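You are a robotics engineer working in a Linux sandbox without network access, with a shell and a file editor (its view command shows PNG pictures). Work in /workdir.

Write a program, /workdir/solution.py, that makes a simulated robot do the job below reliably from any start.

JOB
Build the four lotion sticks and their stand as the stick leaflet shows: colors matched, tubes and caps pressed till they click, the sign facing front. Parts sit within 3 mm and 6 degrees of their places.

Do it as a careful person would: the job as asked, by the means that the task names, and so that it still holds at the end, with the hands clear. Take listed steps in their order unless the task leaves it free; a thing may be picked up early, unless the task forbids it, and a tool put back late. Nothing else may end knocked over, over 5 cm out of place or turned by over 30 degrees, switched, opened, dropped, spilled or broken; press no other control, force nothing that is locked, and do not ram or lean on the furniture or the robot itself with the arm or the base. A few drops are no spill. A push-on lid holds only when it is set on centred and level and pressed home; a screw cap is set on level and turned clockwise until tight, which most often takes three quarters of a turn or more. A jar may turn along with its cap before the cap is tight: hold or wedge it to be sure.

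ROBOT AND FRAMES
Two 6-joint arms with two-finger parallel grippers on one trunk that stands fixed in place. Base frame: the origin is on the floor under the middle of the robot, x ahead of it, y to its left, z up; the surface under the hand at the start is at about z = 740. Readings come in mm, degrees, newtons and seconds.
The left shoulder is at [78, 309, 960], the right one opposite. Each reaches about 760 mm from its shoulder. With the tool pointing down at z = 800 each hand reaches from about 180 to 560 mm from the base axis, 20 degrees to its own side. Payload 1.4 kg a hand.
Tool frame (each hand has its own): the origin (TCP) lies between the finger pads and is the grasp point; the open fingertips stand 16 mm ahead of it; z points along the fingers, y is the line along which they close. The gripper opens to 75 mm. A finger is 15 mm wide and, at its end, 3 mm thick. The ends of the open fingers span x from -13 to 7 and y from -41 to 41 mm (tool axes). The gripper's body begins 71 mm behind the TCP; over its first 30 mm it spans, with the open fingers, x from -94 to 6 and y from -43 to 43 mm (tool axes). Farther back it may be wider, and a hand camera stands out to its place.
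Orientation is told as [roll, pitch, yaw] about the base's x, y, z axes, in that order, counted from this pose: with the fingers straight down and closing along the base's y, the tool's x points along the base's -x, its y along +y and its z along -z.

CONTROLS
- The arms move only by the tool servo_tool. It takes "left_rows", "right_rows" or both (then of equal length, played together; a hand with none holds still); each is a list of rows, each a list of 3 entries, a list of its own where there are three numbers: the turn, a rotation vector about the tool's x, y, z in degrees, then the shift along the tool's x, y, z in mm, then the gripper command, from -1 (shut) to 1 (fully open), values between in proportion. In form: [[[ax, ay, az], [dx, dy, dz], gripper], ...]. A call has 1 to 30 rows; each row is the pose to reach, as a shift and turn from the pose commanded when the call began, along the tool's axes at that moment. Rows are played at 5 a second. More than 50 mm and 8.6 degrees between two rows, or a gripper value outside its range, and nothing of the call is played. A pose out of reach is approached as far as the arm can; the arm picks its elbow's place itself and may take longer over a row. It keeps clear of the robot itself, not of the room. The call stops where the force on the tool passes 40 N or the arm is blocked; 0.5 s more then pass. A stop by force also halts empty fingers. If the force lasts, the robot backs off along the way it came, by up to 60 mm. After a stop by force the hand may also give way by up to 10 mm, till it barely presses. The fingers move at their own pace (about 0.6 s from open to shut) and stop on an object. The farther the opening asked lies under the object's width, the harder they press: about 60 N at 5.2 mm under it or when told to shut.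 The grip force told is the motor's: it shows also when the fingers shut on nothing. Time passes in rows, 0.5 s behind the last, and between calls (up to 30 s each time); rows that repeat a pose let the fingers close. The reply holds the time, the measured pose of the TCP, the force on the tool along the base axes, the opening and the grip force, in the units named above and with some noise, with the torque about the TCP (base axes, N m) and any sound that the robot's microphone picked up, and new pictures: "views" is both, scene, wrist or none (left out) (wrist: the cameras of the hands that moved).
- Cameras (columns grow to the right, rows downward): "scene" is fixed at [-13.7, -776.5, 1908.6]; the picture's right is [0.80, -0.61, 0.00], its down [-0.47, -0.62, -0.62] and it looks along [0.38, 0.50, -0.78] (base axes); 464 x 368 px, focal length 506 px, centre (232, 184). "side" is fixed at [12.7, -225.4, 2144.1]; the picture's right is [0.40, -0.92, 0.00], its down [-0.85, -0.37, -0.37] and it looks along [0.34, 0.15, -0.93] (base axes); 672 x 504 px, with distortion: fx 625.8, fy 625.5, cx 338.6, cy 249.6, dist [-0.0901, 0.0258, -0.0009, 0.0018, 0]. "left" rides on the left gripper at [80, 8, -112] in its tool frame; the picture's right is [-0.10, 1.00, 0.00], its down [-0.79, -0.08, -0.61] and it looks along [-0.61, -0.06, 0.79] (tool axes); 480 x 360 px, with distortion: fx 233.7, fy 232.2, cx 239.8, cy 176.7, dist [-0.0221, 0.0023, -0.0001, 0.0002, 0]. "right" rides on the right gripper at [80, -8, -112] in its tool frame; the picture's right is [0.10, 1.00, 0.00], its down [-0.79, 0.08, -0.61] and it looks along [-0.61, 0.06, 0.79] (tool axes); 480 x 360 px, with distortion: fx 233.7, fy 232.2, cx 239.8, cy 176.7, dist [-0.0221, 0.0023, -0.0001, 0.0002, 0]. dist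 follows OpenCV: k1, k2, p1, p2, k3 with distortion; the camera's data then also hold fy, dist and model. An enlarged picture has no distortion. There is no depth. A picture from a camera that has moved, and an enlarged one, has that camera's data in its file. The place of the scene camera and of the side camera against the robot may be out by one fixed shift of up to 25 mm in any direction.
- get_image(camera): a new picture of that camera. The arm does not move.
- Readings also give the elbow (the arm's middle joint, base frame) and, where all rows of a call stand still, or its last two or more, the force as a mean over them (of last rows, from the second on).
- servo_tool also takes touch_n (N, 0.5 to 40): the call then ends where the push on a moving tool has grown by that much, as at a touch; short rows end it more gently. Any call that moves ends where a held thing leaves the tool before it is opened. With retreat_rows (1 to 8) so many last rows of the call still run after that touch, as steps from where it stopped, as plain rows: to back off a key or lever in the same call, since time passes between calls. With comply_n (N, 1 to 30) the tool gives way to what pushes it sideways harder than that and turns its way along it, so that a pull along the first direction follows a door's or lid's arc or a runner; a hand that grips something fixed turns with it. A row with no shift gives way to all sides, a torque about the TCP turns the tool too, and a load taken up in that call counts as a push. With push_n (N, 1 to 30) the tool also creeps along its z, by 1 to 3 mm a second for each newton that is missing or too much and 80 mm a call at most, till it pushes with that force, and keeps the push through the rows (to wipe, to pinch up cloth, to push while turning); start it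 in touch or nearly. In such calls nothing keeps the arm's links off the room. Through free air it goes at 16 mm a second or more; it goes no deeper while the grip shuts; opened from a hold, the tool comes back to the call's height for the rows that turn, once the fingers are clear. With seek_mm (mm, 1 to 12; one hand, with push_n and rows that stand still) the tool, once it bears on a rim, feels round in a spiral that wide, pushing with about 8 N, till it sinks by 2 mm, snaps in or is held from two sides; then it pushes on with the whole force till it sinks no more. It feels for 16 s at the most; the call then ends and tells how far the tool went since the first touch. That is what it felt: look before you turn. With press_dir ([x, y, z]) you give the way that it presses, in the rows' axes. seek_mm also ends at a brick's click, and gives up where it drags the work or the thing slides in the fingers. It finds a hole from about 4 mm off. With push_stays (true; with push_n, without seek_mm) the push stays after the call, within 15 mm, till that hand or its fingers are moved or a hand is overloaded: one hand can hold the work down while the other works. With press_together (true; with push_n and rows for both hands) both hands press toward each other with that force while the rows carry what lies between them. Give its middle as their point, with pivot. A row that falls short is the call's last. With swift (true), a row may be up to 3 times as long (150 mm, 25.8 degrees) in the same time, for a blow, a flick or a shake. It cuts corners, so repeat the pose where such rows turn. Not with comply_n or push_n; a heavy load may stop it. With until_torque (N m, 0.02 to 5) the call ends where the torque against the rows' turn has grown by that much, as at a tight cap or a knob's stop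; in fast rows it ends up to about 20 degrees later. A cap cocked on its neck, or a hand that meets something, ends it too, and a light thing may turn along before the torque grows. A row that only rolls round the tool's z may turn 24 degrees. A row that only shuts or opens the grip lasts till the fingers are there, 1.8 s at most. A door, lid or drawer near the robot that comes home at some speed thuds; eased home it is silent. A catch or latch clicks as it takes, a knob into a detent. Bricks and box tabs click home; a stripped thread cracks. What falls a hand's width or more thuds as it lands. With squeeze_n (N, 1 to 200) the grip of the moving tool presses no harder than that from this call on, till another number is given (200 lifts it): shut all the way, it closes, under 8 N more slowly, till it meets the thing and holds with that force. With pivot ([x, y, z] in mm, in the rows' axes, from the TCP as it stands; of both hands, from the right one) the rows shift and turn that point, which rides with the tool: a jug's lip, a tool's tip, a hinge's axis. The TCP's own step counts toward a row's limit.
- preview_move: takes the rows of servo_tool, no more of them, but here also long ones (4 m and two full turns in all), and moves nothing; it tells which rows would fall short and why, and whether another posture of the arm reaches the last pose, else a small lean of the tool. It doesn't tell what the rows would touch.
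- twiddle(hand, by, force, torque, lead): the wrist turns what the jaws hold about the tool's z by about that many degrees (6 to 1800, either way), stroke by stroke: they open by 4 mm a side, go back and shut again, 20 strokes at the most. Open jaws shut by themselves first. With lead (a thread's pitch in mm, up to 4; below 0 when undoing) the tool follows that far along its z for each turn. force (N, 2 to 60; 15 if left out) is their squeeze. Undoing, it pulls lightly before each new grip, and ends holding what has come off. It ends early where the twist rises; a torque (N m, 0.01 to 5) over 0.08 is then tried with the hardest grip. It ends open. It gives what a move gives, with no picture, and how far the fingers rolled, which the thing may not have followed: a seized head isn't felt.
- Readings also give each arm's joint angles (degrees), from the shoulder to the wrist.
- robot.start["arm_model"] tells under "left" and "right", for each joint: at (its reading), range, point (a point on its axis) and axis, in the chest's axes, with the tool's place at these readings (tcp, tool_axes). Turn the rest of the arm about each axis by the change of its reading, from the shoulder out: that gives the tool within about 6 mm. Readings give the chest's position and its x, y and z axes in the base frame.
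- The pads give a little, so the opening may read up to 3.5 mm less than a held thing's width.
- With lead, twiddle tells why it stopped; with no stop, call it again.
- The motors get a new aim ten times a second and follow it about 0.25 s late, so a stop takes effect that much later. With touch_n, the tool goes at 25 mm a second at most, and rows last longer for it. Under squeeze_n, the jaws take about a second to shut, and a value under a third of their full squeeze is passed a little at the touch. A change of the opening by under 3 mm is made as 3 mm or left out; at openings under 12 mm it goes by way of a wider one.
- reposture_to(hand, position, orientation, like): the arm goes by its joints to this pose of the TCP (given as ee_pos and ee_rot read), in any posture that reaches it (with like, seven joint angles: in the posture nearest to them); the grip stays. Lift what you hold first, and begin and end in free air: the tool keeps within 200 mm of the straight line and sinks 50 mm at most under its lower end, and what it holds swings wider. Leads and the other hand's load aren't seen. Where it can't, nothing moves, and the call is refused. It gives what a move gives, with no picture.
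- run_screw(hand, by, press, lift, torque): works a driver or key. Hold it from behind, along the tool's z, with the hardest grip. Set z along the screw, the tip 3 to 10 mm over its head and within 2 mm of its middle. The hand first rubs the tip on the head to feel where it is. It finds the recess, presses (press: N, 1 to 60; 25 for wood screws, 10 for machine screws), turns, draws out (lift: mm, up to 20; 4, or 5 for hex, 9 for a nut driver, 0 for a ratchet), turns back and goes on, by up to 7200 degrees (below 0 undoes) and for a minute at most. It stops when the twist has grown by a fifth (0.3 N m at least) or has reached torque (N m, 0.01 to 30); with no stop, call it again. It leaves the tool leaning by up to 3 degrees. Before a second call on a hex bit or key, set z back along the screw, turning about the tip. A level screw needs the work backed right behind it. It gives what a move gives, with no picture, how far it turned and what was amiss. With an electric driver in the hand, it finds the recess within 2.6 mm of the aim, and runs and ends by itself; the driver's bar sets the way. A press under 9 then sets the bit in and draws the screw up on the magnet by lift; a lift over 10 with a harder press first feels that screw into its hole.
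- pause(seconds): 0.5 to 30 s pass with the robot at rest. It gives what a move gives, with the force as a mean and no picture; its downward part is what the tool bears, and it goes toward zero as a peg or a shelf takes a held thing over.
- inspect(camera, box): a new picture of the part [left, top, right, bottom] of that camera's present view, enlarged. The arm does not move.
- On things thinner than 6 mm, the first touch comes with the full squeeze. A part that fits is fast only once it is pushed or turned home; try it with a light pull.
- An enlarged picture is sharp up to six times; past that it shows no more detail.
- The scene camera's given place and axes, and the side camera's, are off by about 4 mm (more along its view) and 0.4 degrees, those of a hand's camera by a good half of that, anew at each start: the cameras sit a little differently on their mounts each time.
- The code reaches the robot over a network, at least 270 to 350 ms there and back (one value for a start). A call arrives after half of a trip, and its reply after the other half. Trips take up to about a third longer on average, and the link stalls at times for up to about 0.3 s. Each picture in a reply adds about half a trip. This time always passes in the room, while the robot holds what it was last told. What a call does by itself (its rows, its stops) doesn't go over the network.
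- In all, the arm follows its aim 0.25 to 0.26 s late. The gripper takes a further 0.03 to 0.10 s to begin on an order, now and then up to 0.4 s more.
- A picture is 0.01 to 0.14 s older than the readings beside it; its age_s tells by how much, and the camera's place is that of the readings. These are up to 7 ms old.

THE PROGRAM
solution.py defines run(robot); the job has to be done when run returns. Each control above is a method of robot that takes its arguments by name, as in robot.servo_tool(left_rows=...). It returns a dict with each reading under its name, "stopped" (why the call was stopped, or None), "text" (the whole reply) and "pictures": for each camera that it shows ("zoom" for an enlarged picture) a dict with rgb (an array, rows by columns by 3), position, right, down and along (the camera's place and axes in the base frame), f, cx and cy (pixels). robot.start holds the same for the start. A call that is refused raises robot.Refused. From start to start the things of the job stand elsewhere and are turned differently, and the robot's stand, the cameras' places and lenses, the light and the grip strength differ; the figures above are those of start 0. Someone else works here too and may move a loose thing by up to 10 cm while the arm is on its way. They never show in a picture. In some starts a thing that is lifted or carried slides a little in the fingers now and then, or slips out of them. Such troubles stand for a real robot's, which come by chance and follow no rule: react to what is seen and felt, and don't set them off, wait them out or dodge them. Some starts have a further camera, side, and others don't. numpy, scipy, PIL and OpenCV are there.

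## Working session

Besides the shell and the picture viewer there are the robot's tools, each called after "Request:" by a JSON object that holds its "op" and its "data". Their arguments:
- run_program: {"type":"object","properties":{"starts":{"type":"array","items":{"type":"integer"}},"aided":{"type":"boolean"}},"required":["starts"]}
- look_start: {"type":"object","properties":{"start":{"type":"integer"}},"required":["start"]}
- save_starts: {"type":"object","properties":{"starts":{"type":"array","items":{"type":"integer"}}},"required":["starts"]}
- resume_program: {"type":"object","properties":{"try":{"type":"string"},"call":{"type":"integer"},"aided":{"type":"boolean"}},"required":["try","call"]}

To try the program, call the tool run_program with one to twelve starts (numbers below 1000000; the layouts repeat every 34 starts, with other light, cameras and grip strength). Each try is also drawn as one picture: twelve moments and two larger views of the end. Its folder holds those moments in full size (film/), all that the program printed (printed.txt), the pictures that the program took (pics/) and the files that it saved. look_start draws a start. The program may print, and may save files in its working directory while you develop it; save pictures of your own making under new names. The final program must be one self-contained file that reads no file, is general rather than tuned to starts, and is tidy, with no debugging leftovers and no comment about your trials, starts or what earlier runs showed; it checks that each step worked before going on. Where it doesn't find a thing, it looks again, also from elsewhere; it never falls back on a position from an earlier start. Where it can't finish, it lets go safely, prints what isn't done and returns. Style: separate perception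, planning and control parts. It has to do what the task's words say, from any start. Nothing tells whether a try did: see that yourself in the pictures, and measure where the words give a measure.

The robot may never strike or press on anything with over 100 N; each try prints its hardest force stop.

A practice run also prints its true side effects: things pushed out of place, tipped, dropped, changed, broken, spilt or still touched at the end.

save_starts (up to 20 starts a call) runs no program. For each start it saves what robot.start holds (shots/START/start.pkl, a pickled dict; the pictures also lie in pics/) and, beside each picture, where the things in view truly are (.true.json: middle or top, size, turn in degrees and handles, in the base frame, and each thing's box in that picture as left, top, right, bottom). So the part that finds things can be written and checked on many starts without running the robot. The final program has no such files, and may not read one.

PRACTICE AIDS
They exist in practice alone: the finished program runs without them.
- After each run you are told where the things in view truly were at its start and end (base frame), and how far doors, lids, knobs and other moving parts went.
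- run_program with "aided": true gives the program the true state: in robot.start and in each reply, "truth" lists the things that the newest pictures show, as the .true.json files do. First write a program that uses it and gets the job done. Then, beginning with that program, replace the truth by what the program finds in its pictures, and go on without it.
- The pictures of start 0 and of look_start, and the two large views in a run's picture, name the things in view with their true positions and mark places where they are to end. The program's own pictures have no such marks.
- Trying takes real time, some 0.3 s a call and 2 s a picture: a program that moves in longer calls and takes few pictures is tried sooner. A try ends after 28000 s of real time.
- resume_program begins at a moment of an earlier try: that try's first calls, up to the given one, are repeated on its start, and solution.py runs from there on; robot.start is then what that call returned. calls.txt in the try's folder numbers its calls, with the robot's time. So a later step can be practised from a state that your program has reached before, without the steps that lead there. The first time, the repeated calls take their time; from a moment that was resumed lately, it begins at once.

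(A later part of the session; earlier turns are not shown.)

View /tmp/m.png

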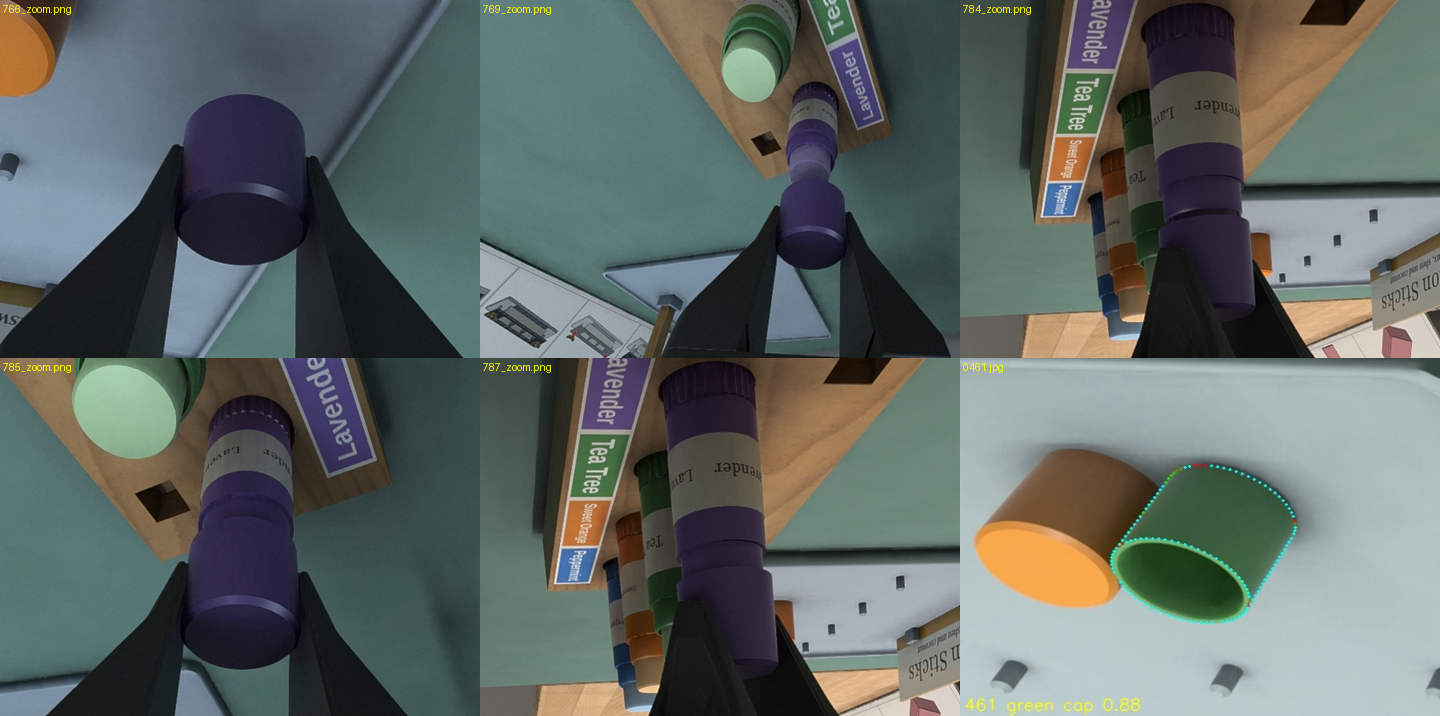

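```bash
cd /workdir && cat runs/069_start152/printed.txt | head -60 | cut -c1-160; grep -n "find .* dial" runs/069_start152/dev.txt | tail -30 | cut -c1-160
```

```text
[122 168s] DROP green dial 0.53 [400.1 118.9 883.9]
the green dial isn't in the fingers
[126 178s] aside from green dial [426.2 154.9 759.8] 92 28
no hand can move the green dial
[135 216s] aside from green dial [427.6 171.2 760.9] 88 -59
the green dial isn't where it was
[153 249s] aside from green dial [430.  157.6 758.7] 93 13
no hand can move the green dial
[163 290s] aside from green dial [426.8 149.1 762.4] 94 58
no hand can move the green dial
[231 419s] aside from green dial [425.3 168.2 760.8] 89 -45
the green dial isn't where it was
[249 450s] aside from green dial [426.3 157.8 759.6] 93 13
the green dial isn't where it was
[262 474s] aside from green dial [427.  172.4 761.1] 87 -62
the green dial isn't where it was
[294 534s] aside from green dial [425.9 157.3 759.3] 90 15
the green dial isn't where it was
[307 556s] aside from green dial [427.  172.2 761.2] 87 -62
the green dial isn't where it was
Not done: green dial, purple tube, green tube, orange tube, blue tube, purple refill, green refill, orange refill, blue refill, purple cap, green cap, orange ca
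313 calls 570s cpu 173
23:[17 20s] find purple dial True [454.1 252.3 745. ] 0
27:[18 20s] find green dial True [459.  384.4 745. ] 0
31:[19 20s] find orange dial True [451.7 186.2 745. ] 0
35:[20 20s] find blue dial True [456.2 318.4 745. ] 0
264:[126 178s] find green dial True [426.2 154.9 759.8] 92
296:[131 206s] find green dial False  
306:[135 216s] find green dial True [427.6 171.2 760.9] 88
338:[142 227s] find green dial False  
358:[147 236s] find green dial False  
369:[153 249s] find green dial True [430.  157.6 758.7] 93
395:[157 277s] find green dial False  
405:[163 290s] find green dial True [426.8 149.1 762.4] 94
496:[227 413s] find green dial False  
507:[231 419s] find green dial True [425.3 168.2 760.8] 89
536:[238 429s] find green dial False  
555:[243 438s] find green dial False  
566:[249 450s] find green dial True [426.3 157.8 759.6] 93
596:[258 465s] find green dial False  
607:[262 474s] find green dial True [427.  172.4 761.1] 87
637:[269 484s] find green dial False  
656:[274 495s] find green dial False  
675:[281 508s] find green dial False  
695:[288 521s] find green dial False  
706:[294 534s] find green dial True [425.9 157.3 759.3] 90
736:[303 548s] find green dial False  
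747:[307 556s] find green dial True [427.  172.2 761.2] 87
```

```bash
cd /workdir && cat dev/hooks.py | head -120; cat dev/job.py
```

```text
# ---------------------------------------------------------------- development hooks
import pickle,time,os,sys,traceback
np.set_printoptions(precision=1,suppress=True,linewidth=220)
class Dev:
    n=0;calls=0;log=open('dev.txt','w');t=0;driver=None;last=None;truth={};keep=True;reply=None;F=0;loud=False
def T(x): return x[:3,3]
def say(*a,loud=False):
    line=f'[{Dev.calls} {Dev.t:.0f}s] '+' '.join(str(x) for x in a)
    Dev.log.write(line+'\n');Dev.log.flush()
    if loud: print(line)
def short(n): return ''.join(w[0] for w in n.split()[:-1])+n.split()[-1][:3].title()
def draw_layers(layers,hidden):
    v=layers[0].view;im=np.ascontiguousarray((255*(np.clip(v.rgb,0,255)/255)**.8).astype(np.uint8)[...,::-1])
    for l in layers:
        c=visible_contour(*l,[(o.shape,o.pose) for o in layers if o is not l]+list(hidden))[0]
        if not len(c.points): continue
        px,n,sh=trace(v,c,l.pose);o,w=edge_candidates(v,c,px,n,2);s=np.minimum(1,(w*np.exp(-.5*o**2)).max(1)/.3)
        for p,k in zip(px,s): cv2.circle(im,tuple((p*16).astype(int)),14,(0,int(255*k),int(255*(1-k))) if k<.99 else (255,255,0),-1,cv2.LINE_AA,4)
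    return im
_align=align_shapes
def align_shapes(layers_of,covariance,hidden_by):
    fit=_align(layers_of,covariance,hidden_by);Dev.n+=1
    L=layers_of(fit.values);names={id(t.shape):t.name for t in Dev.driver.world.things}
    nm=[names.get(id(l.shape),'?') for l in L]
    im=draw_layers(L,hidden_by);cv2.putText(im,f'{Dev.n} {nm[0]} {fit.support[0]:.2f}',(4,352),0,.55,(0,255,255),1,cv2.LINE_AA)
    os.makedirs('fit',exist_ok=True);cv2.imwrite(f'fit/{Dev.n:04d}.jpg',im)
    say(f'  fit{Dev.n}',' '.join(f'{short(n)}:{s:.2f}' for n,s in zip(nm[:4],fit.support)),f'({len(nm)}) seen {fit.seen[0]:.2f}',fit.values[:6],fit.values[6:12])
    if Dev.last is not None and Dev.keep:
        pickle.dump(dict(pic=Dev.last,gain=Dev.gain,names=nm,poses=[l.pose for l in L],up=L[0].up,support=fit.support,seen=fit.seen,
             hidden=[(names.get(id(s),None),p) for s,p in hidden_by],openings=[a.opening for a in Dev.driver.world.arms]),open(f'fit/{Dev.n:04d}.pkl','wb'))
    return fit
_call=Driver.call
def call(self,name,**k):
    Dev.driver=self;q0={a.name:a.angles for a in self.world.arms};r0={a.name:a.reading for a in self.world.arms}
    r=_call(self,name,**k);Dev.calls+=1;Dev.t=r.get('t',Dev.t);Dev.reply=r
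    if name in('inspect','get_image'):
        Dev.last=list(r['pictures'].values())[0];Dev.gain=[a.gain for a in self.world.arms if a.name==k['camera']][0]
    else:
        known=('t:','left_','right_','chest','left joints','right joints')
        extra=[l[:150] for l in r['text'].split('\n') if l and not l.startswith(known)]
        for a in self.world.arms:
            if a.name+'_rows' in k or k.get('hand')==a.name:
                Dev.F=r[a.name+'_ft_force'];rows=k.get(a.name+'_rows',[[[0,0,0],[0,0,0],0]])
                goal=r0[a.name]@shift(rows[-1][1])@turn(rows[-1][0]);q=a.chain.refine(goal,a.angles)
                if q is not None: open('moves.txt','a').write(' '.join([str(Dev.calls),a.name[0],str(len(rows)),str(int(len(k)>1)),str(int(a.held is not None))]+[f'{x:.3f}' for x in (*q0[a.name],*q,*a.angles)])+'\n')
                say(f'  {a.name[0].upper()} n={len(rows)}',T(goal)-T(r0[a.name]),*[f'{x}={y}' for x,y in k.items() if 'rows' not in x and x!='press_dir'],'err',T(a.reading)-T(goal),'at',T(a.pose),'F',np.array(r[a.name+'_ft_force']),'w',a.opening,r[a.name+'_finger_force'],(r['stopped'] or '')[:90],*extra)
    return r
Driver.call=call
_init=Driver.__init__
def init(self,robot): Dev.driver=None;_init(self,robot);Dev.calls=2;Dev.driver=self
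Driver.__init__=init
def show(world):
    for t in world.known(): say('   ',t.name,t.pose[:3,3],f'yaw {bearing(t.pose[:3,0]):.1f} lean {lean(t.pose):.1f}')
    for a in world.arms: say('   ',a.name,a.errors)
def rel(w,th): P=inverse(w.stand.pose)@th.pose;return f'{th.name} on stand {T(P)} lean {lean(P):.1f} yaw {bearing(P[:3,0]):.1f}'
def state_of(o): return {k:(('ref',v.name) if isinstance(v,(Thing,Arm)) else v) for k,v in o.__dict__.items() if k not in('belief','shapes','chain','lens')}
def save(d,name):
    w=d.world
    pickle.dump(dict(calls=Dev.calls,cov=w.belief.covariance,things=[state_of(t) for t in w.things+w.arms],asked=d.asked,start=Dev.start,pics=Dev.pics),open(f'{name}.state','wb'))
    say('SAVED',name,'after call',Dev.calls)
def begin(robot,state=None):
    if state is None:
        Dev.start={k:v for k,v in robot.start.items() if k!='pictures'};Dev.pics={k:robot.start['pictures'][k] for k in('left','right')};return Driver(robot)
    s=pickle.load(open(state,'rb'));Dev.start,Dev.pics=s['start'],s['pics']
    d=Driver.__new__(Driver);d.robot=robot;d.world=w=World(s['start'],s['pics']);d.asked=s['asked'];d.sounds=[]
    by={t.name:t for t in w.things+w.arms};w.belief.covariance=s['cov']
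    for t,v in zip(w.things+w.arms,s['things']): t.__dict__.update({k:(by[x[1]] if isinstance(x,tuple) and x and x[0]=='ref' else x) for k,x in v.items()})
    Dev.driver=d;Dev.calls=s['calls'];return d
def wrap_method(cls,name,after=None,before=None):
    f=getattr(cls,name)
    def g(self,*a,**k):
        if before: before(self,*a,**k)
        r=f(self,*a,**k)
        if after: after(self,r,*a,**k)
        return r
    setattr(cls,name,g)
class Stat: lands=dips=0;t0=0
def _look(s,r,touched=False):
    m=difference(s.part.pose,s.target())
    say(sys._getframe(2+(sys._getframe(2).f_code.co_name=='watch')).f_code.co_name,s.part.name,''.join(str(r.count(t)) for t in [s.part]+(s.bases or [s.world.stand])),m[:3],m[3:],'grasp',T(s.part.place),'F',np.array(Dev.F),*[f'lean {lean(t.place):.1f}' for t in s.bases])
wrap_method(Fitter,'look',_look)
def _inc(n):
    def f(*a,**k): setattr(Stat,n,getattr(Stat,n)+1)
    return f
wrap_method(Driver,'land',_inc('lands'));wrap_method(Fitter,'dip',_inc('dips'))
def _take(s,part,plan): say('=====',part.name,plan.arm.name,'tilt',round(180-lean(plan.hold)),'headings',round(bearing(-(part.pose@plan.hold)[:3,0])),round(bearing(-(plan.end@plan.hold)[:3,0])))
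wrap_method(Builder,'take',lambda s,r,part,plan: say('held',T(part.place),turn_of(plan.hold@part.place),plan.arm.opening),_take)
def _placed(s,r,part,plan):
    say('PLACED',part.built,rel(s.world,part),'lands',Stat.lands,'dips',Stat.dips,f'cpu {time.process_time():.0f}');Stat.lands=Stat.dips=0;save(s.driver,part.name.replace(' ','_'))
wrap_method(Builder,'assemble',_placed)
wrap_method(Builder,'set_aside',lambda s,r,part:(say('ASIDE done',part.name,part.known and T(part.pose)),save(s.driver,f'aside{Dev.calls}')),lambda s,part:say('ASIDE',part.name))
wrap_method(Scout,'find_slot',lambda s,r,arm,post:say('slot',post.name,r,round(yaw_of(post.place))))
_allows=Driver.allows
def allows(s,arm,path):
    r=_allows(s,arm,path);Dev.calls+=1
    if not r: say('  PREVIEW refused',arm.name,T(arm.pose),T(arm.pose_at(path[-1])))
    return r
Driver.allows=allows
wrap_method(Scout,'survey',lambda s,r:(show(s.world),save(s.driver,'survey')))
wrap_method(Builder,'drag_stand',lambda s,r:(say('DRAGGED',T(s.world.stand.pose),round(yaw_of(s.world.stand.pose))),save(s.driver,'stand')))
wrap_method(Builder,'recover',lambda s,r:save(s.driver,f'recover{Dev.calls}'),lambda s:say('TROUBLE',sys.exc_info()[1],[f.name for f in traceback.extract_tb(sys.exc_info()[2])][2:]))
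wrap_method(Scout,'locate',None,lambda s,t:t.known or say('LOCATE',t.name,t.last_seen))
wrap_method(Scout,'find',lambda s,r,arm,view,t,*a:say('find',t.name,r,T(t.pose) if r else '',round(lean(t.pose)) if r else ''))
_run=run
def run(robot):
    Dev.keep=KEEP
    if STATE:
        import glob
        q='*' in STATE and (np.array(robot.start['left_joint angles'])[JOINTS],np.array(robot.start['right_joint angles'])[JOINTS])
        def miss(f): s=pickle.load(open(f,'rb'))['things'];return sum(length(a['angles']-b) for a,b in zip(s[-2:],q))
        state=min(glob.glob(STATE),key=miss) if '*' in STATE else STATE
        d=begin(robot,state);Scout.balance_colours=Scout.survey=lambda s:None
    else: d=begin(robot)
    Driver.__new__=lambda c,r:d;Driver.__init__=lambda s,r:None
    try: _run(robot)
    except Exception: say(traceback.format_exc()[-600:],loud=True)
    say('END');print(Dev.calls,'calls',f'{Dev.t:.0f}s cpu {time.process_time():.0f}')
```

```bash
cd /workdir && grep -l "isn't in the fingers" runs/*/printed.txt | head -40; echo; grep -h "isn't in the fingers" runs/*/printed.txt | sort | uniq -c; echo; grep -l "All parts are in place\|Not done" runs/*/printed.txt | wc -l; for r in 058 059 060 061 062 063 064 065 066; do for d in runs/${r}_*; do echo "$d: $(grep -v '^\[' $d/printed.txt | cut -c1-70 | tr '\n' ';' | cut -c1-260)"; done; done
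```

```text
runs/023_start1/printed.txt
runs/026_start0/printed.txt
runs/026_start8/printed.txt
runs/027_start0/printed.txt
runs/027_start42/printed.txt
runs/038_start46/printed.txt
runs/038_start49/printed.txt
runs/066_start30/printed.txt
runs/069_start151/printed.txt
runs/069_start152/printed.txt
runs/069_start153/printed.txt
runs/069_start154/printed.txt

      4 the blue refill isn't in the fingers
      2 the blue tube isn't in the fingers
      2 the green cap isn't in the fingers
      4 the green dial isn't in the fingers
      3 the purple refill isn't in the fingers
      1 the second post isn't in the fingers
      4 the sign isn't in the fingers

134
runs/058_start103: 97 calls 128s cpu 28;
runs/058_start104: 78 calls 96s cpu 27;
runs/058_start105: 72 calls 96s cpu 26;
runs/058_start111: 76 calls 99s cpu 27;
runs/058_start117: 70 calls 88s cpu 25;
runs/058_start119: 97 calls 127s cpu 28;
runs/059_start103: 79 calls 99s cpu 26;
runs/059_start105: 74 calls 98s cpu 25;
runs/059_start111: 75 calls 97s cpu 25;
runs/059_start119: 79 calls 100s cpu 25;
runs/060_start120: the stand didn't follow the hand;All parts are in place.;902 calls 1347s cpu 201;
runs/060_start121: the sign isn't in its seat;the sign is nowhere to be seen;the sign is nowhere to be seen;the sign isn't where it was;the sign is nowhere to be seen;the sign is nowhere to be seen;the sign is nowhere to be seen;the sign is nowhere to be seen;the sign is nowhere
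runs/060_start136: the purple dial isn't where it was;All parts are in place.;851 calls 1246s cpu 206;
runs/060_start137: All parts are in place.;851 calls 1280s cpu 190;
runs/060_start138: All parts are in place.;924 calls 1412s cpu 214;
runs/060_start139: All parts are in place.;916 calls 1371s cpu 229;
runs/061_start121: the sign has caught on its seat;All parts are in place.;826 calls 1266s cpu 47;
runs/062_start140: All parts are in place.;827 calls 1270s cpu 223;
runs/062_start141: no hand can move the stand;no hand can move the stand;no hand can move the stand;no hand can move the stand;no hand can move the stand;no hand can move the stand;no hand can move the stand;no hand can move the stand;no hand can move the stand;no hand can move 
runs/062_start142: the stand isn't where it was;All parts are in place.;924 calls 1442s cpu 277;
runs/062_start143: All parts are in place.;865 calls 1297s cpu 225;
runs/062_start144: All parts are in place.;869 calls 1387s cpu 265;
runs/062_start155: All parts are in place.;841 calls 1304s cpu 219;
runs/063_start141: no hand can move the stand;no hand can move the stand;no hand can move the stand;no hand can move the stand;no hand can move the stand;All parts are in place.;898 calls 1343s cpu 31;
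runs/064_start145: All parts are in place.;868 calls 1328s cpu 212;
runs/064_start146: All parts are in place.;824 calls 1211s cpu 182;
runs/064_start147: All parts are in place.;830 calls 1274s cpu 214;
runs/064_start148: All parts are in place.;846 calls 1238s cpu 191;
runs/064_start149: All parts are in place.;889 calls 1384s cpu 188;
runs/064_start150: the orange dial isn't where it was;All parts are in place.;884 calls 1301s cpu 202;
runs/065_start20: All parts are in place.;
runs/065_start21: All parts are in place.;
runs/065_start22: the right hand can't reach [ 538. -567.  838.];the left hand can't reach [632. 170. 910.];All parts are in place.;
runs/065_start23: All parts are in place.;
runs/065_start24: the blue dial isn't where it was;All parts are in place.;
runs/065_start25: All parts are in place.;
runs/066_start26: the orange tube isn't where it was;All parts are in place.;
runs/066_start27: All parts are in place.;
runs/066_start28: All parts are in place.;
runs/066_start29: All parts are in place.;
runs/066_start30: the blue refill isn't in the fingers;the blue refill is nowhere to be seen;the blue refill is nowhere to be seen;the blue refill is nowhere to be seen;the blue refill is nowhere to be seen;the blue refill is nowhere to be seen;the blue refill is nowhere to be 
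runs/066_start31: All parts are in place.;
```

```bash
cd /workdir && cat src/30_vision.py; sed -n 1,150p src/20_shapes.py; ls tools; for r in runs/0[3-6]*; do n=$(ls $r/fit/*.pkl 2>/dev/null | wc -l); [ $n -gt 0 ] && echo -n "$r:$n "; done; df -h /workdir | tail -1
```

```text
# ======================================================================================
# Perception 2: fitting shapes to pictures
# ======================================================================================


def tone(rgb):
    """Colours as (red against green, blue against green, brightness), all logarithmic."""
    level = np.log(np.maximum(np.asarray(rgb, np.float32), 0) + 10)
    red, green, blue = level[..., 0], level[..., 1], level[..., 2]
    return np.stack([red - green, blue - green, (red + green + blue) / 3], -1)


TONES = tone([material[:2] for material in MATERIALS.values()])
GLOSS = np.array([material[2] for material in MATERIALS.values()], np.float32)
NEUTRAL = np.float32([-0.06, -0.02])
GLARE = tone((255, 255, 255))[2]
WARM, BOUNCE = np.float32([0.4, -0.92]), 0.25


def likeness(tones, material, bounce=0.0):
    """How well colours suit a material, 0 to 1; the brightness counts for little.

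    `bounce` is how far light thrown back by wood may tint the shaded sides.
    """
    known = np.minimum(material, HOLE - 1)
    lit, shaded, light = TONES[known, 0], TONES[known, 1], tones[..., 2]
    blend = np.clip((light - lit[..., 2]) / (shaded - lit)[..., 2], 0, 1)[..., None]
    glare = np.clip((light - GLARE) / 0.2 + 1, 0, 1)
    expected = ((lit + blend * (shaded - lit))[..., :2] - NEUTRAL) * (1 - glare[..., None])
    vivid = np.linalg.norm(expected, axis=-1)
    hue = (expected + 1e-4) / np.linalg.norm(expected + 1e-4, axis=-1, keepdims=True)
    off = tones[..., :2] - NEUTRAL - expected
    off = off - np.clip(off @ WARM, 0, bounce * np.minimum(1, 2 * blend[..., 0]))[..., None] * WARM
    noise = 0.035 + 0.1 * glare + 0.05 * np.clip(4.0 - light, 0, 1)
    paler = (off * hue).sum(-1) / (noise + GLOSS[known] * vivid)
    other = (off[..., 0] * hue[..., 1] - off[..., 1] * hue[..., 0]) / (noise + 0.12 * vivid)
    odd = np.maximum(0, np.maximum(shaded[..., 2] - 0.5 - light, light - lit[..., 2] - 0.4)) / 0.25
    return np.where(np.asarray(material) >= HOLE, 1, np.exp(-0.5 * (paler ** 2 + other ** 2 + odd ** 2)))


class View:
    """A picture with its lens and the camera's pose as the robot tells it."""

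    def __init__(self, picture, gain=(1.0, 1.0, 1.0)):
        balanced = np.minimum(picture["rgb"] * np.float32(gain) / min(gain), 255, dtype=np.float32)
        self.rgb = cv2.GaussianBlur(balanced, (0, 0), 0.6)
        self.size = np.array(self.rgb.shape[1::-1])
        self.focal = np.array([picture["f"], picture.get("fy", picture["f"])], float)
        self.centre = np.array([picture["cx"], picture["cy"]], float) - 0.5
        self.dist = np.array(picture.get("dist", np.zeros(5)), float)
        self.pose = shift(picture["position"])
        axes = np.stack([picture["right"], picture["down"], picture["along"]], 1)
        self.pose[:3, :3] = Rotation.from_matrix(axes).as_matrix()
        self.maps = {}

    def pixels(self, points):
        """Where points given in the camera's axes show."""
        depth = np.maximum(points[..., 2], 1.0)
        x, y = np.clip(points[..., 0] / depth, -1.6, 1.6), np.clip(points[..., 1] / depth, -1.6, 1.6)
        k1, k2, p1, p2, k3 = self.dist
        r2 = x * x + y * y
        radial = 1 + r2 * (k1 + r2 * (k2 + r2 * k3))
        bent = np.stack([x * radial + 2 * p1 * x * y + p2 * (r2 + 2 * x * x),
                         y * radial + 2 * p2 * x * y + p1 * (r2 + 2 * y * y)], -1)
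        return bent * self.focal + self.centre

    def rays(self, pixels):
        flat = ((np.asarray(pixels, float) - self.centre) / self.focal).reshape(-1, 1, 2)
        straight = cv2.undistortPoints(flat, np.eye(3), self.dist)[:, 0]
        return np.hstack([straight, np.ones((len(straight), 1))])

    def shows(self, pixels, margin=3):
        return ((pixels >= margin) & (pixels <= self.size - 1 - margin)).all(-1)

    def sample(self, pixels):
        return cv2.remap(self.rgb, pixels.astype(np.float32), None, cv2.INTER_LINEAR,
                         borderMode=cv2.BORDER_REPLICATE)

    def map(self, material):
        if material not in self.maps:
            self.maps[material] = likeness(tone(self.rgb), material).astype(np.float32)
        return self.maps[material]


def visible_contour(view, shape, pose, up, others):
    """A shape's edges in a view, and what share of all they are; poses and `up` are in the camera's axes."""
    contour = shape.contour(inverse(pose)[:3, 3], pose[:3, :3].T @ up)
    points = apply(pose, contour.points)
    keep = view.shows(view.pixels(points)) & (points[:, 2] > 20)
    for other, where in others:
        back = inverse(where)
        keep[keep] = ~other.hides(apply(back, points[keep]), back[:3, 3], 1.0)
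    return pick(contour, keep), keep.sum() / max(1, len(keep))


def trace(view, contour, pose):
    """The pixels of a contour, its normals in the picture, and each point's share of its length."""
    pixels, ahead, beside = (view.pixels(apply(pose, contour.points + 0.1 * step))
                             for step in (0, contour.along, contour.across))
    normals = unit((ahead - pixels)[:, ::-1] * (1, -1))
    normals *= np.sign(((beside - pixels) * normals).sum(1))[:, None]
    return pixels, normals, np.minimum(1.0, np.linalg.norm(ahead - pixels, axis=1) * 5)


def edge_candidates(view, contour, pixels, normals, reach, count=4):
    """For each contour point, the offsets of the edges near it and how well they suit it."""
    side = 8
    steps = np.arange(-2 * int(reach) - side, 2 * int(reach) + side + 1) * 0.5
    lines = pixels[:, None] + steps[None, :, None] * normals[:, None]
    beside = (normals[:, ::-1] * (1, -1))[:, None]
    profile = (view.sample(lines - beside) + view.sample(lines) + view.sample(lines + beside)) / 3

    def moved(values, by):
        return values[:, side + by:values.shape[1] - side + by]

    before, peak, after = (np.linalg.norm(moved(profile, k + 2) - moved(profile, k - 2), axis=2) for k in (-1, 0, 1))
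    contrast = peak / (moved(profile, 0).mean(2) + 30)
    weight = (peak >= before) & (peak > after) & view.shows(moved(lines, 0), 2)
    weight = weight * contrast ** 2 / (contrast ** 2 + 0.08 ** 2)
    tones, second = tone(profile), contour.outer[:, None]
    inner, outer = likeness(tones, contour.inner[:, None], BOUNCE), likeness(tones, second, BOUNCE)
    darker = moved(tones[..., 2], -4) - moved(tones[..., 2], 4)
    weight *= np.maximum(moved(inner, -4), moved(inner, -8)) * np.maximum(moved(outer, 4), moved(outer, 8))
    weight *= np.where(second == ANYTHING, 1 - 0.7 * moved(inner, 6) * np.exp(-(darker / 0.4) ** 2), 1)
    fade = contour.fade[:, None] + (second == HOLE) - (contour.inner[:, None] == HOLE) * 1.0
    weight *= np.where(fade == 0, 1, np.clip(darker * fade / 0.1, 0, 1))
    offsets = steps[side:-side] + 0.25 * (before - after) / np.minimum(before - 2 * peak + after, -1e-6)
    best = np.argsort(-weight, axis=1)[:, :count]
    return np.take_along_axis(offsets, best, 1), np.take_along_axis(weight, best, 1)


# `support` tells for each shape what share of its visible contour lies on fitting edges,
# and `seen` what share of its contour is visible.
Fit = namedtuple("Fit", "values covariance support seen")
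Layer = namedtuple("Layer", "view shape pose up")


def fit_shapes(layers_of, covariance, hidden_by, reach, start):
    """Finds the values for which the layers, layers_of(values), lie on the pictures' edges.

    `covariance` is that of the values about zero before looking. The shapes hide each other;
    `hidden_by` lists further (shape, pose in the camera's axes) that only hide.
    """
    prior, values = np.linalg.inv(covariance), start
    for radius in (reach, max(4, reach / 2), 3, 2):
        layers = layers_of(values)
        moved = [layers_of(values + 0.01 * step) for step in np.eye(len(values))]
        rows, seen = [], np.zeros(len(layers))
        for k, layer in enumerate(layers):
            others = [(o.shape, o.pose) for o in layers if o is not layer]
            contour, seen[k] = visible_contour(*layer, others + hidden_by)
            if len(contour.points):
                pixels, normals, share = trace(layer.view, contour, layer.pose)
                slopes = [0 * share if np.array_equal(m[k].pose, layer.pose) else
                          ((layer.view.pixels(apply(m[k].pose, contour.points)) - pixels) * normals).sum(1) / 0.01
                          for m in moved]
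                rows.append((np.stack(slopes, 1), *edge_candidates(layer.view, contour, pixels, normals, radius),
                             share, np.full(len(share), k)))
        if not rows:
            return Fit(values, covariance, seen, seen)
        slopes, offsets, suits, share, owner = map(np.concatenate, zip(*rows))
        step = np.zeros(len(values))
        for width in np.geomspace(radius / 2, max(0.6, radius / 5), 6):
            pull = suits * np.exp(-0.5 * ((offsets - (slopes @ step)[:, None]) / width) ** 2)
            target = (pull * offsets).sum(1) / (pull.sum(1) + 1e-9)
            trust = pull.sum(1) / (pull.sum(1) + 0.15)
            weight = trust * share / (2.0 + width ** 2)
            information = slopes.T @ (slopes * weight[:, None]) + prior
            step = np.linalg.solve(information, slopes.T @ (weight * target) - prior @ values)
        values = values + step
    close = suits * np.exp(-0.5 * (offsets - (slopes @ step)[:, None]) ** 2)
    support = np.bincount(owner, share * np.minimum(1, close.max(1) / 0.3), len(layers))
    support = support / (np.bincount(owner, share, len(layers)) + 6)
    return Fit(values, np.linalg.inv(information), support, seen)


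# ======================================================================================
# Perception 1: what the things look like
# ======================================================================================

TABLE_Z = 740.0
TRAY_Z = 745.0
COLOURS = ("purple", "green", "orange", "blue")

# Typical RGB of each material, lit from above and in shade, and how much its gloss varies its colour.
MATERIALS = {
    "purple": ((140, 106, 195), (40, 35, 57), 0.35),
    "green": ((84, 150, 84), (30, 50, 33), 0.35),
    "orange": ((225, 135, 62), (64, 41, 21), 0.35),
    "blue": ((72, 132, 205), (24, 41, 59), 0.35),
    "pale purple": ((190, 176, 218), (77, 74, 92), 0.2),
    "pale green": ((180, 218, 162), (79, 98, 69), 0.2),
    "pale orange": ((221, 192, 136), (94, 80, 54), 0.2),
    "pale blue": ((161, 199, 219), (73, 95, 106), 0.2),
    "wood": ((175, 140, 90), (53, 48, 30), 0.25),
    "ochre": ((170, 138, 55), (66, 52, 16), 0.6),
    "paper": ((205, 210, 195), (65, 69, 61), 0.2),
    "grey": ((170, 180, 178), (65, 71, 68), 0.2),
    "tray": ((157, 176, 178), (83, 92, 93), 0.2),
    "mat": ((115, 146, 130), (62, 80, 71), 0.2),
}
MATERIAL = {name: index for index, name in enumerate(MATERIALS)}
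HOLE = len(MATERIALS)
ANYTHING = HOLE + 1

# Points on visible edges: `across` leads from the `inner` material to the `outer` one, and
# `fade` is +1 where the outer side is the darker one, -1 where it is the lighter one.
Contour = namedtuple("Contour", "points along across inner outer fade")


def pick(contour, which):
    return Contour(*(field[which] for field in contour))


class Shape:
    """A rigid model: edges between faces, round walls, and convex solids that hide things."""

    SPACING = 2.0

    def __init__(self):
        self.edges = []
        self.walls = []
        self.hulls = []
        self.skin = np.zeros((0, 3))

    def solid(self, points):
        points = np.array(points, float)
        hull = ConvexHull(points)
        self.hulls.append(hull.equations[np.unique(hull.equations.round(3), axis=0, return_index=True)[1]])
        skin = np.vstack([points, self.skin] + [np.linspace(a, b, int(length(a - b) / 6) + 2)
                                                for face in hull.simplices
                                                for a, b in itertools.combinations(points[face], 2)])
        self.skin = skin[np.unique(np.round(skin / 5), axis=0, return_index=True)[1]]
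        self.middle = (skin.min(0) + skin.max(0)) / 2
        self.radius = np.linalg.norm(skin - self.middle, axis=1).max()
        return self

    def block(self, low, high):
        return self.solid(list(itertools.product(*zip(low, high))))

    def edge(self, points, along, normals, materials, across=None, convex=True, faint=False):
        first, second = (np.broadcast_to(n, points.shape) for n in normals)
        if across is None:
            across = unit(second - first) * (1 if convex else -1)
        fields = [points, along, across, first, second,
                  [MATERIAL.get(m, m) for m in materials] + [convex + 2 * faint]]
        self.edges.append(np.hstack([np.broadcast_to(f, points.shape) for f in fields]))

    def line(self, start, end, normals, materials, across=None, margin=1.0):
        start, end = np.array(start, float), np.array(end, float)
        along = unit(end - start)
        count = max(2, int(length(end - start) / self.SPACING), min(int(1.5 * length(end - start)), 24))
        points = np.linspace(start + margin * along, end - margin * along, count)
        self.edge(points, along, normals, materials, across)

    def ring(self, radius):
        angles = np.linspace(0, 2 * np.pi, max(12, int(2 * np.pi * radius / 1.5)), endpoint=False)
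        outward = np.stack([np.cos(angles), np.sin(angles), 0 * angles], 1)
        return outward, np.cross(Z, outward)

    def patch(self, middle, half_a, half_b, materials):
        """A flat rectangle of one material in another, facing along half_a x half_b."""
        middle, half_a, half_b = (np.array(v, float) for v in (middle, half_a, half_b))
        normal = unit(np.cross(half_a, half_b))
        for out, side in ((half_a, half_b), (-half_a, half_b), (half_b, half_a), (-half_b, half_a)):
            self.line(middle + out - side, middle + out + side, (normal, normal), materials, unit(out))

    def box(self, low, high, material):
        bounds = np.array([low, high], float)
        for a, b in itertools.combinations(range(3), 2):
            for i, j in itertools.product((0, 1), repeat=2):
                start, end = bounds.copy()
                start[a] = end[a] = bounds[i, a]
                start[b] = end[b] = bounds[j, b]
                normals = (np.eye(3)[a] * (2 * i - 1), np.eye(3)[b] * (2 * j - 1))
                self.line(start, end, normals, (material, material))
        return self.block(low, high)

    def lathe(self, profile, faint=()):
        """A turned part from (radius, height, material from there on), bottom to top.

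        Rims at the heights `faint` show only where they are part of the outline.
        """
        corners = np.array([point[:2] for point in profile], float)
        steps = unit(np.diff(corners, axis=0))
        normals = np.stack([steps[:, 1], -steps[:, 0]], 1)
        for k in range(1, len(profile) - 1):
            outward, along = self.ring(corners[k, 0])
            faces = [outward * n[0] + Z * n[1] for n in normals[k - 1:k + 1]]
            across = unit(outward * (steps[k - 1, 0] + steps[k, 0]) + Z * (steps[k - 1, 1] + steps[k, 1]))
            self.edge(outward * corners[k, 0] + Z * corners[k, 1], along, faces,
                      (profile[k - 1][2], profile[k][2]), across, steps[k] @ normals[k - 1] < 1e-6,
                      corners[k, 1] in faint)
        for (r0, z0, material), (r1, z1, _) in zip(profile, profile[1:]):
            if r0 == r1 and z1 > z0:
                self.walls.append((r0, z0, z1, MATERIAL[material]))
                outward = self.ring(4.0)[0]
                self.solid(np.vstack([outward * r0 + Z * z0, outward * r0 + Z * z1]))
        return self

    def above(self, height):
        """A copy without the edges below a height."""
        shape = copy.copy(self)
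        shape.edges = [edges[edges[:, 2] > height] for edges in self.edges]
        return shape

    def contour(self, eye, up):
        """The edges seen from `eye`; `eye` and the direction `up` are in the shape's axes."""
        if len(self.edges) > 1:
            self.edges = [np.vstack(self.edges)]
        points, along, across, first, second, kind = np.split(self.edges[0], 6, axis=1)
        sight = unit(eye - points)
        sees_first, sees_second = (sight * first).sum(1) > 0.03, (sight * second).sum(1) > 0.03
        both = sees_first & sees_second & (kind[:, 2] < 2)
        outline = (sees_first ^ sees_second) & (kind[:, 2] % 2 > 0)
        fade = np.where(both, np.maximum(first @ up, 0) - np.maximum(second @ up, 0), 0)
        alike = kind[:, 0] == kind[:, 1]
        parts = [pick(Contour(points, along, np.where(both[:, None], across, unit(first + second)),
                              np.where(sees_first, kind[:, 0], kind[:, 1]).astype(int),
                              np.where(both, kind[:, 1], ANYTHING).astype(int),
                              np.where(alike, np.sign(fade), 0)),
                      outline | (both & (~alike | (abs(fade) > 0.5))))]
        distance = length(eye[:2])
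        for radius, low, high, material in self.walls:
cal.py
drag.sh
dragstat.py
drop.sh
ed.py
ends.py
feas.py
job.sh
lib.py
lowstat.py
mk.sh
mont.py
near.py
simworld.py
slides.py
st.py
sum.py
/dev/vda        252G   29G   53G  35% /
```

```bash
cd /workdir && cat tools/lib.py tools/st.py tools/ed.py; cat runs/069_start154/pics/757_zoom.json; ls runs/069_start154/pics/*.png | sed 's/.*\///' | sort -n | head -50 | tr '\n' ' '; cat src/10_geometry.py
```

```text
import glob,pickle,sys,time,json
def load(upto='99'):
    g={}
    for f in sorted(glob.glob('/workdir/src/[0-9]*.py')):
        if f.split('/')[-1][:2]<=upto: exec(compile(open(f).read(),f,'exec'),g)
    return g
def draw(g,layers,hidden=(),scale=2,reach=2):
    import cv2,numpy as np
    v=layers[0].view
    im=cv2.resize(np.clip(v.rgb,0,255).astype(np.uint8)[...,::-1],None,fx=scale,fy=scale,interpolation=cv2.INTER_CUBIC).copy()
    for l in layers:
        if l.view is not v: continue
        c=g['visible_contour'](*l,[(o.shape,o.pose) for o in layers if o is not l and o.view is v]+list(hidden))[0]
        if not len(c.points): continue
        px,n,sh=g['trace'](v,c,l.pose)
        o,w=g['edge_candidates'](v,c,px,n,reach)
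        s=np.minimum(1,(w*np.exp(-.5*o**2)).max(1)/.3)
        for p,k in zip(px,s):
            cv2.circle(im,tuple((((p+.5)*scale-.5)*16).astype(int)),14,(0,int(255*k),int(255*(1-k))) if k<.99 else (255,255,0),-1,cv2.LINE_AA,4)
    return im
def tile(ims,cols,out):
    import cv2,numpy as np
    h=max(i.shape[0] for i in ims);w=max(i.shape[1] for i in ims)
    W=np.zeros((h*((len(ims)+cols-1)//cols),w*cols,3),np.uint8)
    for k,i in enumerate(ims): W[k//cols*h:k//cols*h+i.shape[0],k%cols*w:k%cols*w+i.shape[1]]=i
    cv2.imwrite(out,W)
def calib(g,make,params,obs,sig,iters=5,reach=(8,5,3,2,2)):
    """obs: list of [view, pose(cam<-model), up, hidden]; fits dims + a free pose per obs"""
    import numpy as np
    from scipy.spatial import cKDTree
    names=list(sig);p0=dict(params);params=dict(params);n=len(names)
    for it in range(iters):
        H=np.zeros((n+6*len(obs),)*2);b=np.zeros(len(H));rs=[]
        for j,o in enumerate(obs):
            v,T,up,hid,arg=o
            S=make(*arg,**params)
            r=g['fit_shapes'](lambda x:[g['Layer'](v,S,g['nudge'](T,x),up)],[10,10,10,5,5,5],hid,reach=reach[it]);o[1]=T=g['nudge'](T,r.values)
            c=g['visible_contour'](v,S,T,up,hid)[0];px,nn,sh=g['trace'](v,c,T)
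            off,w=g['edge_candidates'](v,c,px,nn,reach[it]);wd=reach[it]/2.5
            pull=w*np.exp(-.5*(off/wd)**2);t=(pull*off).sum(1)/(pull.sum(1)+1e-9);W=pull.sum(1)/(pull.sum(1)+.15)*sh
            J=np.zeros((len(px),len(H)))
            for k,name in enumerate(names):
                q=dict(params);q[name]+=.004
                c2=make(*arg,**q).contour(g['inverse'](T)[:3,3],T[:3,:3].T@up)
                key=lambda c:np.hstack([c.points,c.across*3,c.inner[:,None]])
                d,i=cKDTree(key(c2)).query(key(c))
                J[:,k]=np.where(d<.03,((v.pixels(g['apply'](T,c2.points[i]))-px)*nn).sum(1)/.004,0)
            for k in range(6):
                J[:,n+6*j+k]=((v.pixels(g['apply'](g['nudge'](T,np.eye(6)[k]*.01),c.points))-px)*nn).sum(1)/.01
            H+=J.T@(J*W[:,None]);b+=J.T@(W*t);rs.append((r.support[0],np.sqrt((W*t*t).sum()/W.sum())))
        s=np.array([sig[k] for k in names]);H[np.arange(n),np.arange(n)]+=1/s**2;b[:n]-=np.array([params[k]-p0[k] for k in names])/s**2
        H[np.arange(n,len(H)),np.arange(n,len(H))]+=.01
        x=np.linalg.solve(H,b);C=np.sqrt(np.diag(np.linalg.inv(H)))
        for k,name in enumerate(names):params[name]+=x[k]
        for j,o in enumerate(obs):o[1]=g['nudge'](o[1],x[n+6*j:n+6*j+6])
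    print({k:f'{params[k]:.2f}±{C[i]:.2f}' for i,k in enumerate(names)},np.round(np.mean(rs,0),2))
    return params
def toolpose(g,st,h):
    T=g['shift'](st[h+'_ee_pos']);T[:3,:3]=g['Rotation'].from_euler('xyz',st[h+'_ee_rot'],degrees=True).as_matrix()@g['DOWN'][:3,:3];return T
def truth(g,k):
    import numpy as np
    seen={}
    for f in glob.glob(f'/workdir/shots/{k%34}/pics/*.true.json'):
        for t in json.load(open(f))['things']: seen[(t['name'],tuple(t['centre']))]=t
    o={}
    for (n,c),t in sorted(seen.items(),key=lambda a:-a[0][1][1]):
        n=n.replace('twist ','').replace('balm ','').replace('counter ','').replace('wooden ','').replace('slotted ','')
        if n=='post': n='post 1' if 'post 0' in o else 'post 0'
        o[n]=g['standing'](c[0],c[1],t['foot_top_z'][0],t['yaw'])
    def mix(a,b,w): T=o[a].copy();T[:3,3]=o[a][:3,3]*(1-w)+o[b][:3,3]*w;return T
    o['blue tube']=mix('green tube','purple tube',.5);o['orange tube']=mix('green tube','purple tube',1.5)
    o['orange cap']=mix('purple cap','green cap',.5);o['blue cap']=mix('purple cap','green cap',1.5)
    return o
"""offline: load a saved state -> world"""
import sys,pickle,numpy as np
sys.path.insert(0,'/workdir/tools')
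from lib import *
g=load('99');globals().update(g);np.set_printoptions(precision=1,suppress=True,linewidth=200)
def state(f):
    s=pickle.load(open(f,'rb'));w=World(s['start'],s['pics'])
    by={t.name:t for t in w.things+w.arms};w.belief.covariance=s['cov']
    for t,v in zip(w.things+w.arms,s['things']): t.__dict__.update({k:(by[x[1]] if isinstance(x,tuple) and x and x[0]=='ref' else x) for k,x in v.items()})
    return w
def sub(f,a,b,n=1):
    f='/workdir/'+f;s=open(f).read();assert s.count(a)>=1,(f,a);open(f,'w').write(s.replace(a,b) if n==0 else s.replace(a,b,n))
def cut(f,a,b,new):
    f='/workdir/'+f;s=open(f).read();i=s.index(a);j=s.index(b,i+1) if b else len(s);open(f,'w').write(s[:i]+new+s[j:])
{"position": [297.1, -257.4, 901.1], "right": [-0.3339, 0.9426, -0.0025], "down": [0.5435, 0.1948, 0.8164], "along": [0.7701, 0.2713, -0.5774], "f": 1009.7, "cx": 252.1, "cy": 391.7, "age_s": 0.027}000_left.png 000_right.png 000_scene.png 000_side.png 001_left.png 002_right.png 005_left.png 009_right.png 013_left.png 014_zoom.png 018_left.png 019_zoom.png 020_zoom.png 022_zoom.png 023_zoom.png 024_zoom.png 025_zoom.png 026_zoom.png 027_zoom.png 029_zoom.png 030_zoom.png 031_zoom.png 032_zoom.png 033_zoom.png 035_zoom.png 038_left.png 039_zoom.png 041_zoom.png 047_right.png 050_right.png 051_zoom.png 053_zoom.png 054_zoom.png 055_zoom.png 056_zoom.png 057_zoom.png 058_zoom.png 060_zoom.png 061_zoom.png 062_zoom.png 069_zoom.png 071_zoom.png 083_zoom.png 089_zoom.png 096_zoom.png 098_left.png 099_zoom.png 103_zoom.png 106_zoom.png 117_zoom.png """Builds the four lotion sticks and their stand as the stick leaflet shows.

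Perception fits models of the parts to the pictures of the hands' cameras; one Kalman filter keeps
the places of all things together with the errors of both arms. Planning chooses hands, grips and
free ways. Control slides the stand to where both hands reach it and then sets in the dials, tubes,
refills, caps, posts and the sign, checking each by eye and the tubes and caps by their click.
"""

import copy
import functools
import itertools
from collections import namedtuple

import cv2
import numpy as np
from scipy.linalg import block_diag
from scipy.sparse import coo_matrix
from scipy.sparse.csgraph import dijkstra
from scipy.spatial import ConvexHull, cKDTree
from scipy.spatial.distance import cdist
from scipy.spatial.transform import Rotation

# ======================================================================================
# Geometry: poses are 4 x 4 matrices, lengths are in mm, angles in degrees
# ======================================================================================

X, Y, Z = np.eye(3)


def shift(*offset):
    pose = np.eye(4)
    pose[:3, 3] = offset[0] if len(offset) == 1 else offset
    return pose


def turn(vector):
    """The rotation by a rotation vector."""
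    pose = np.eye(4)
    pose[:3, :3] = cv2.Rodrigues(np.radians(np.asarray(vector, float)))[0]
    return pose


def turn_of(pose):
    skew = np.array([pose[2, 1] - pose[1, 2], pose[0, 2] - pose[2, 0], pose[1, 0] - pose[0, 1]])
    angle = np.arctan2(length(skew), np.trace(pose[:3, :3]) - 1)
    if angle > 3:
        return Rotation.from_matrix(pose[:3, :3]).as_rotvec(degrees=True)
    return skew * np.degrees(angle) / (length(skew) + 1e-15)


def inverse(pose):
    result = np.eye(4)
    result[:3, :3] = pose[:3, :3].T
    result[:3, 3] = -pose[:3, :3].T @ pose[:3, 3]
    return result


def apply(pose, points):
    return np.asarray(points, float) @ pose[:3, :3].T + pose[:3, 3]


def nudge(pose, step, pivot=None):
    """The pose shifted by step[:3] and turned by step[3:] about its origin (outer axes)."""
    pivot = pose[:3, 3] if pivot is None else pivot
    return shift(pivot + step[:3]) @ turn(step[3:]) @ shift(-pivot) @ pose


def difference(goal, pose):
    """The step that nudges pose to goal."""
    return np.r_[goal[:3, 3] - pose[:3, 3], turn_of(goal @ inverse(pose))]


def cross(a, b):
    return a[..., [1, 2, 0]] * b[..., [2, 0, 1]] - a[..., [2, 0, 1]] * b[..., [1, 2, 0]]


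def lever(offset):
    """How a body's step (shift, turn) shows at a point `offset` away from the centre of the turn."""
    slopes = np.eye(6)
    slopes[:3, 3:] = np.radians(cross(np.eye(3), offset)).T
    return slopes


def unit(vectors):
    return vectors / (np.linalg.norm(vectors, axis=-1, keepdims=True) + 1e-12)


def length(vector):
    return float(np.linalg.norm(vector))


def bearing(vector):
    return float(np.degrees(np.arctan2(vector[1], vector[0])))


def lean(pose):
    """The angle between a pose's z axis and the vertical."""
    return float(np.degrees(np.arccos(np.clip(pose[2, 2], -1, 1))))


def standing(x, y, z, yaw=0.0):
    return shift(x, y, z) @ turn(Z * yaw)


def yaw_of(pose):
    return bearing(pose[:3, 0])
```

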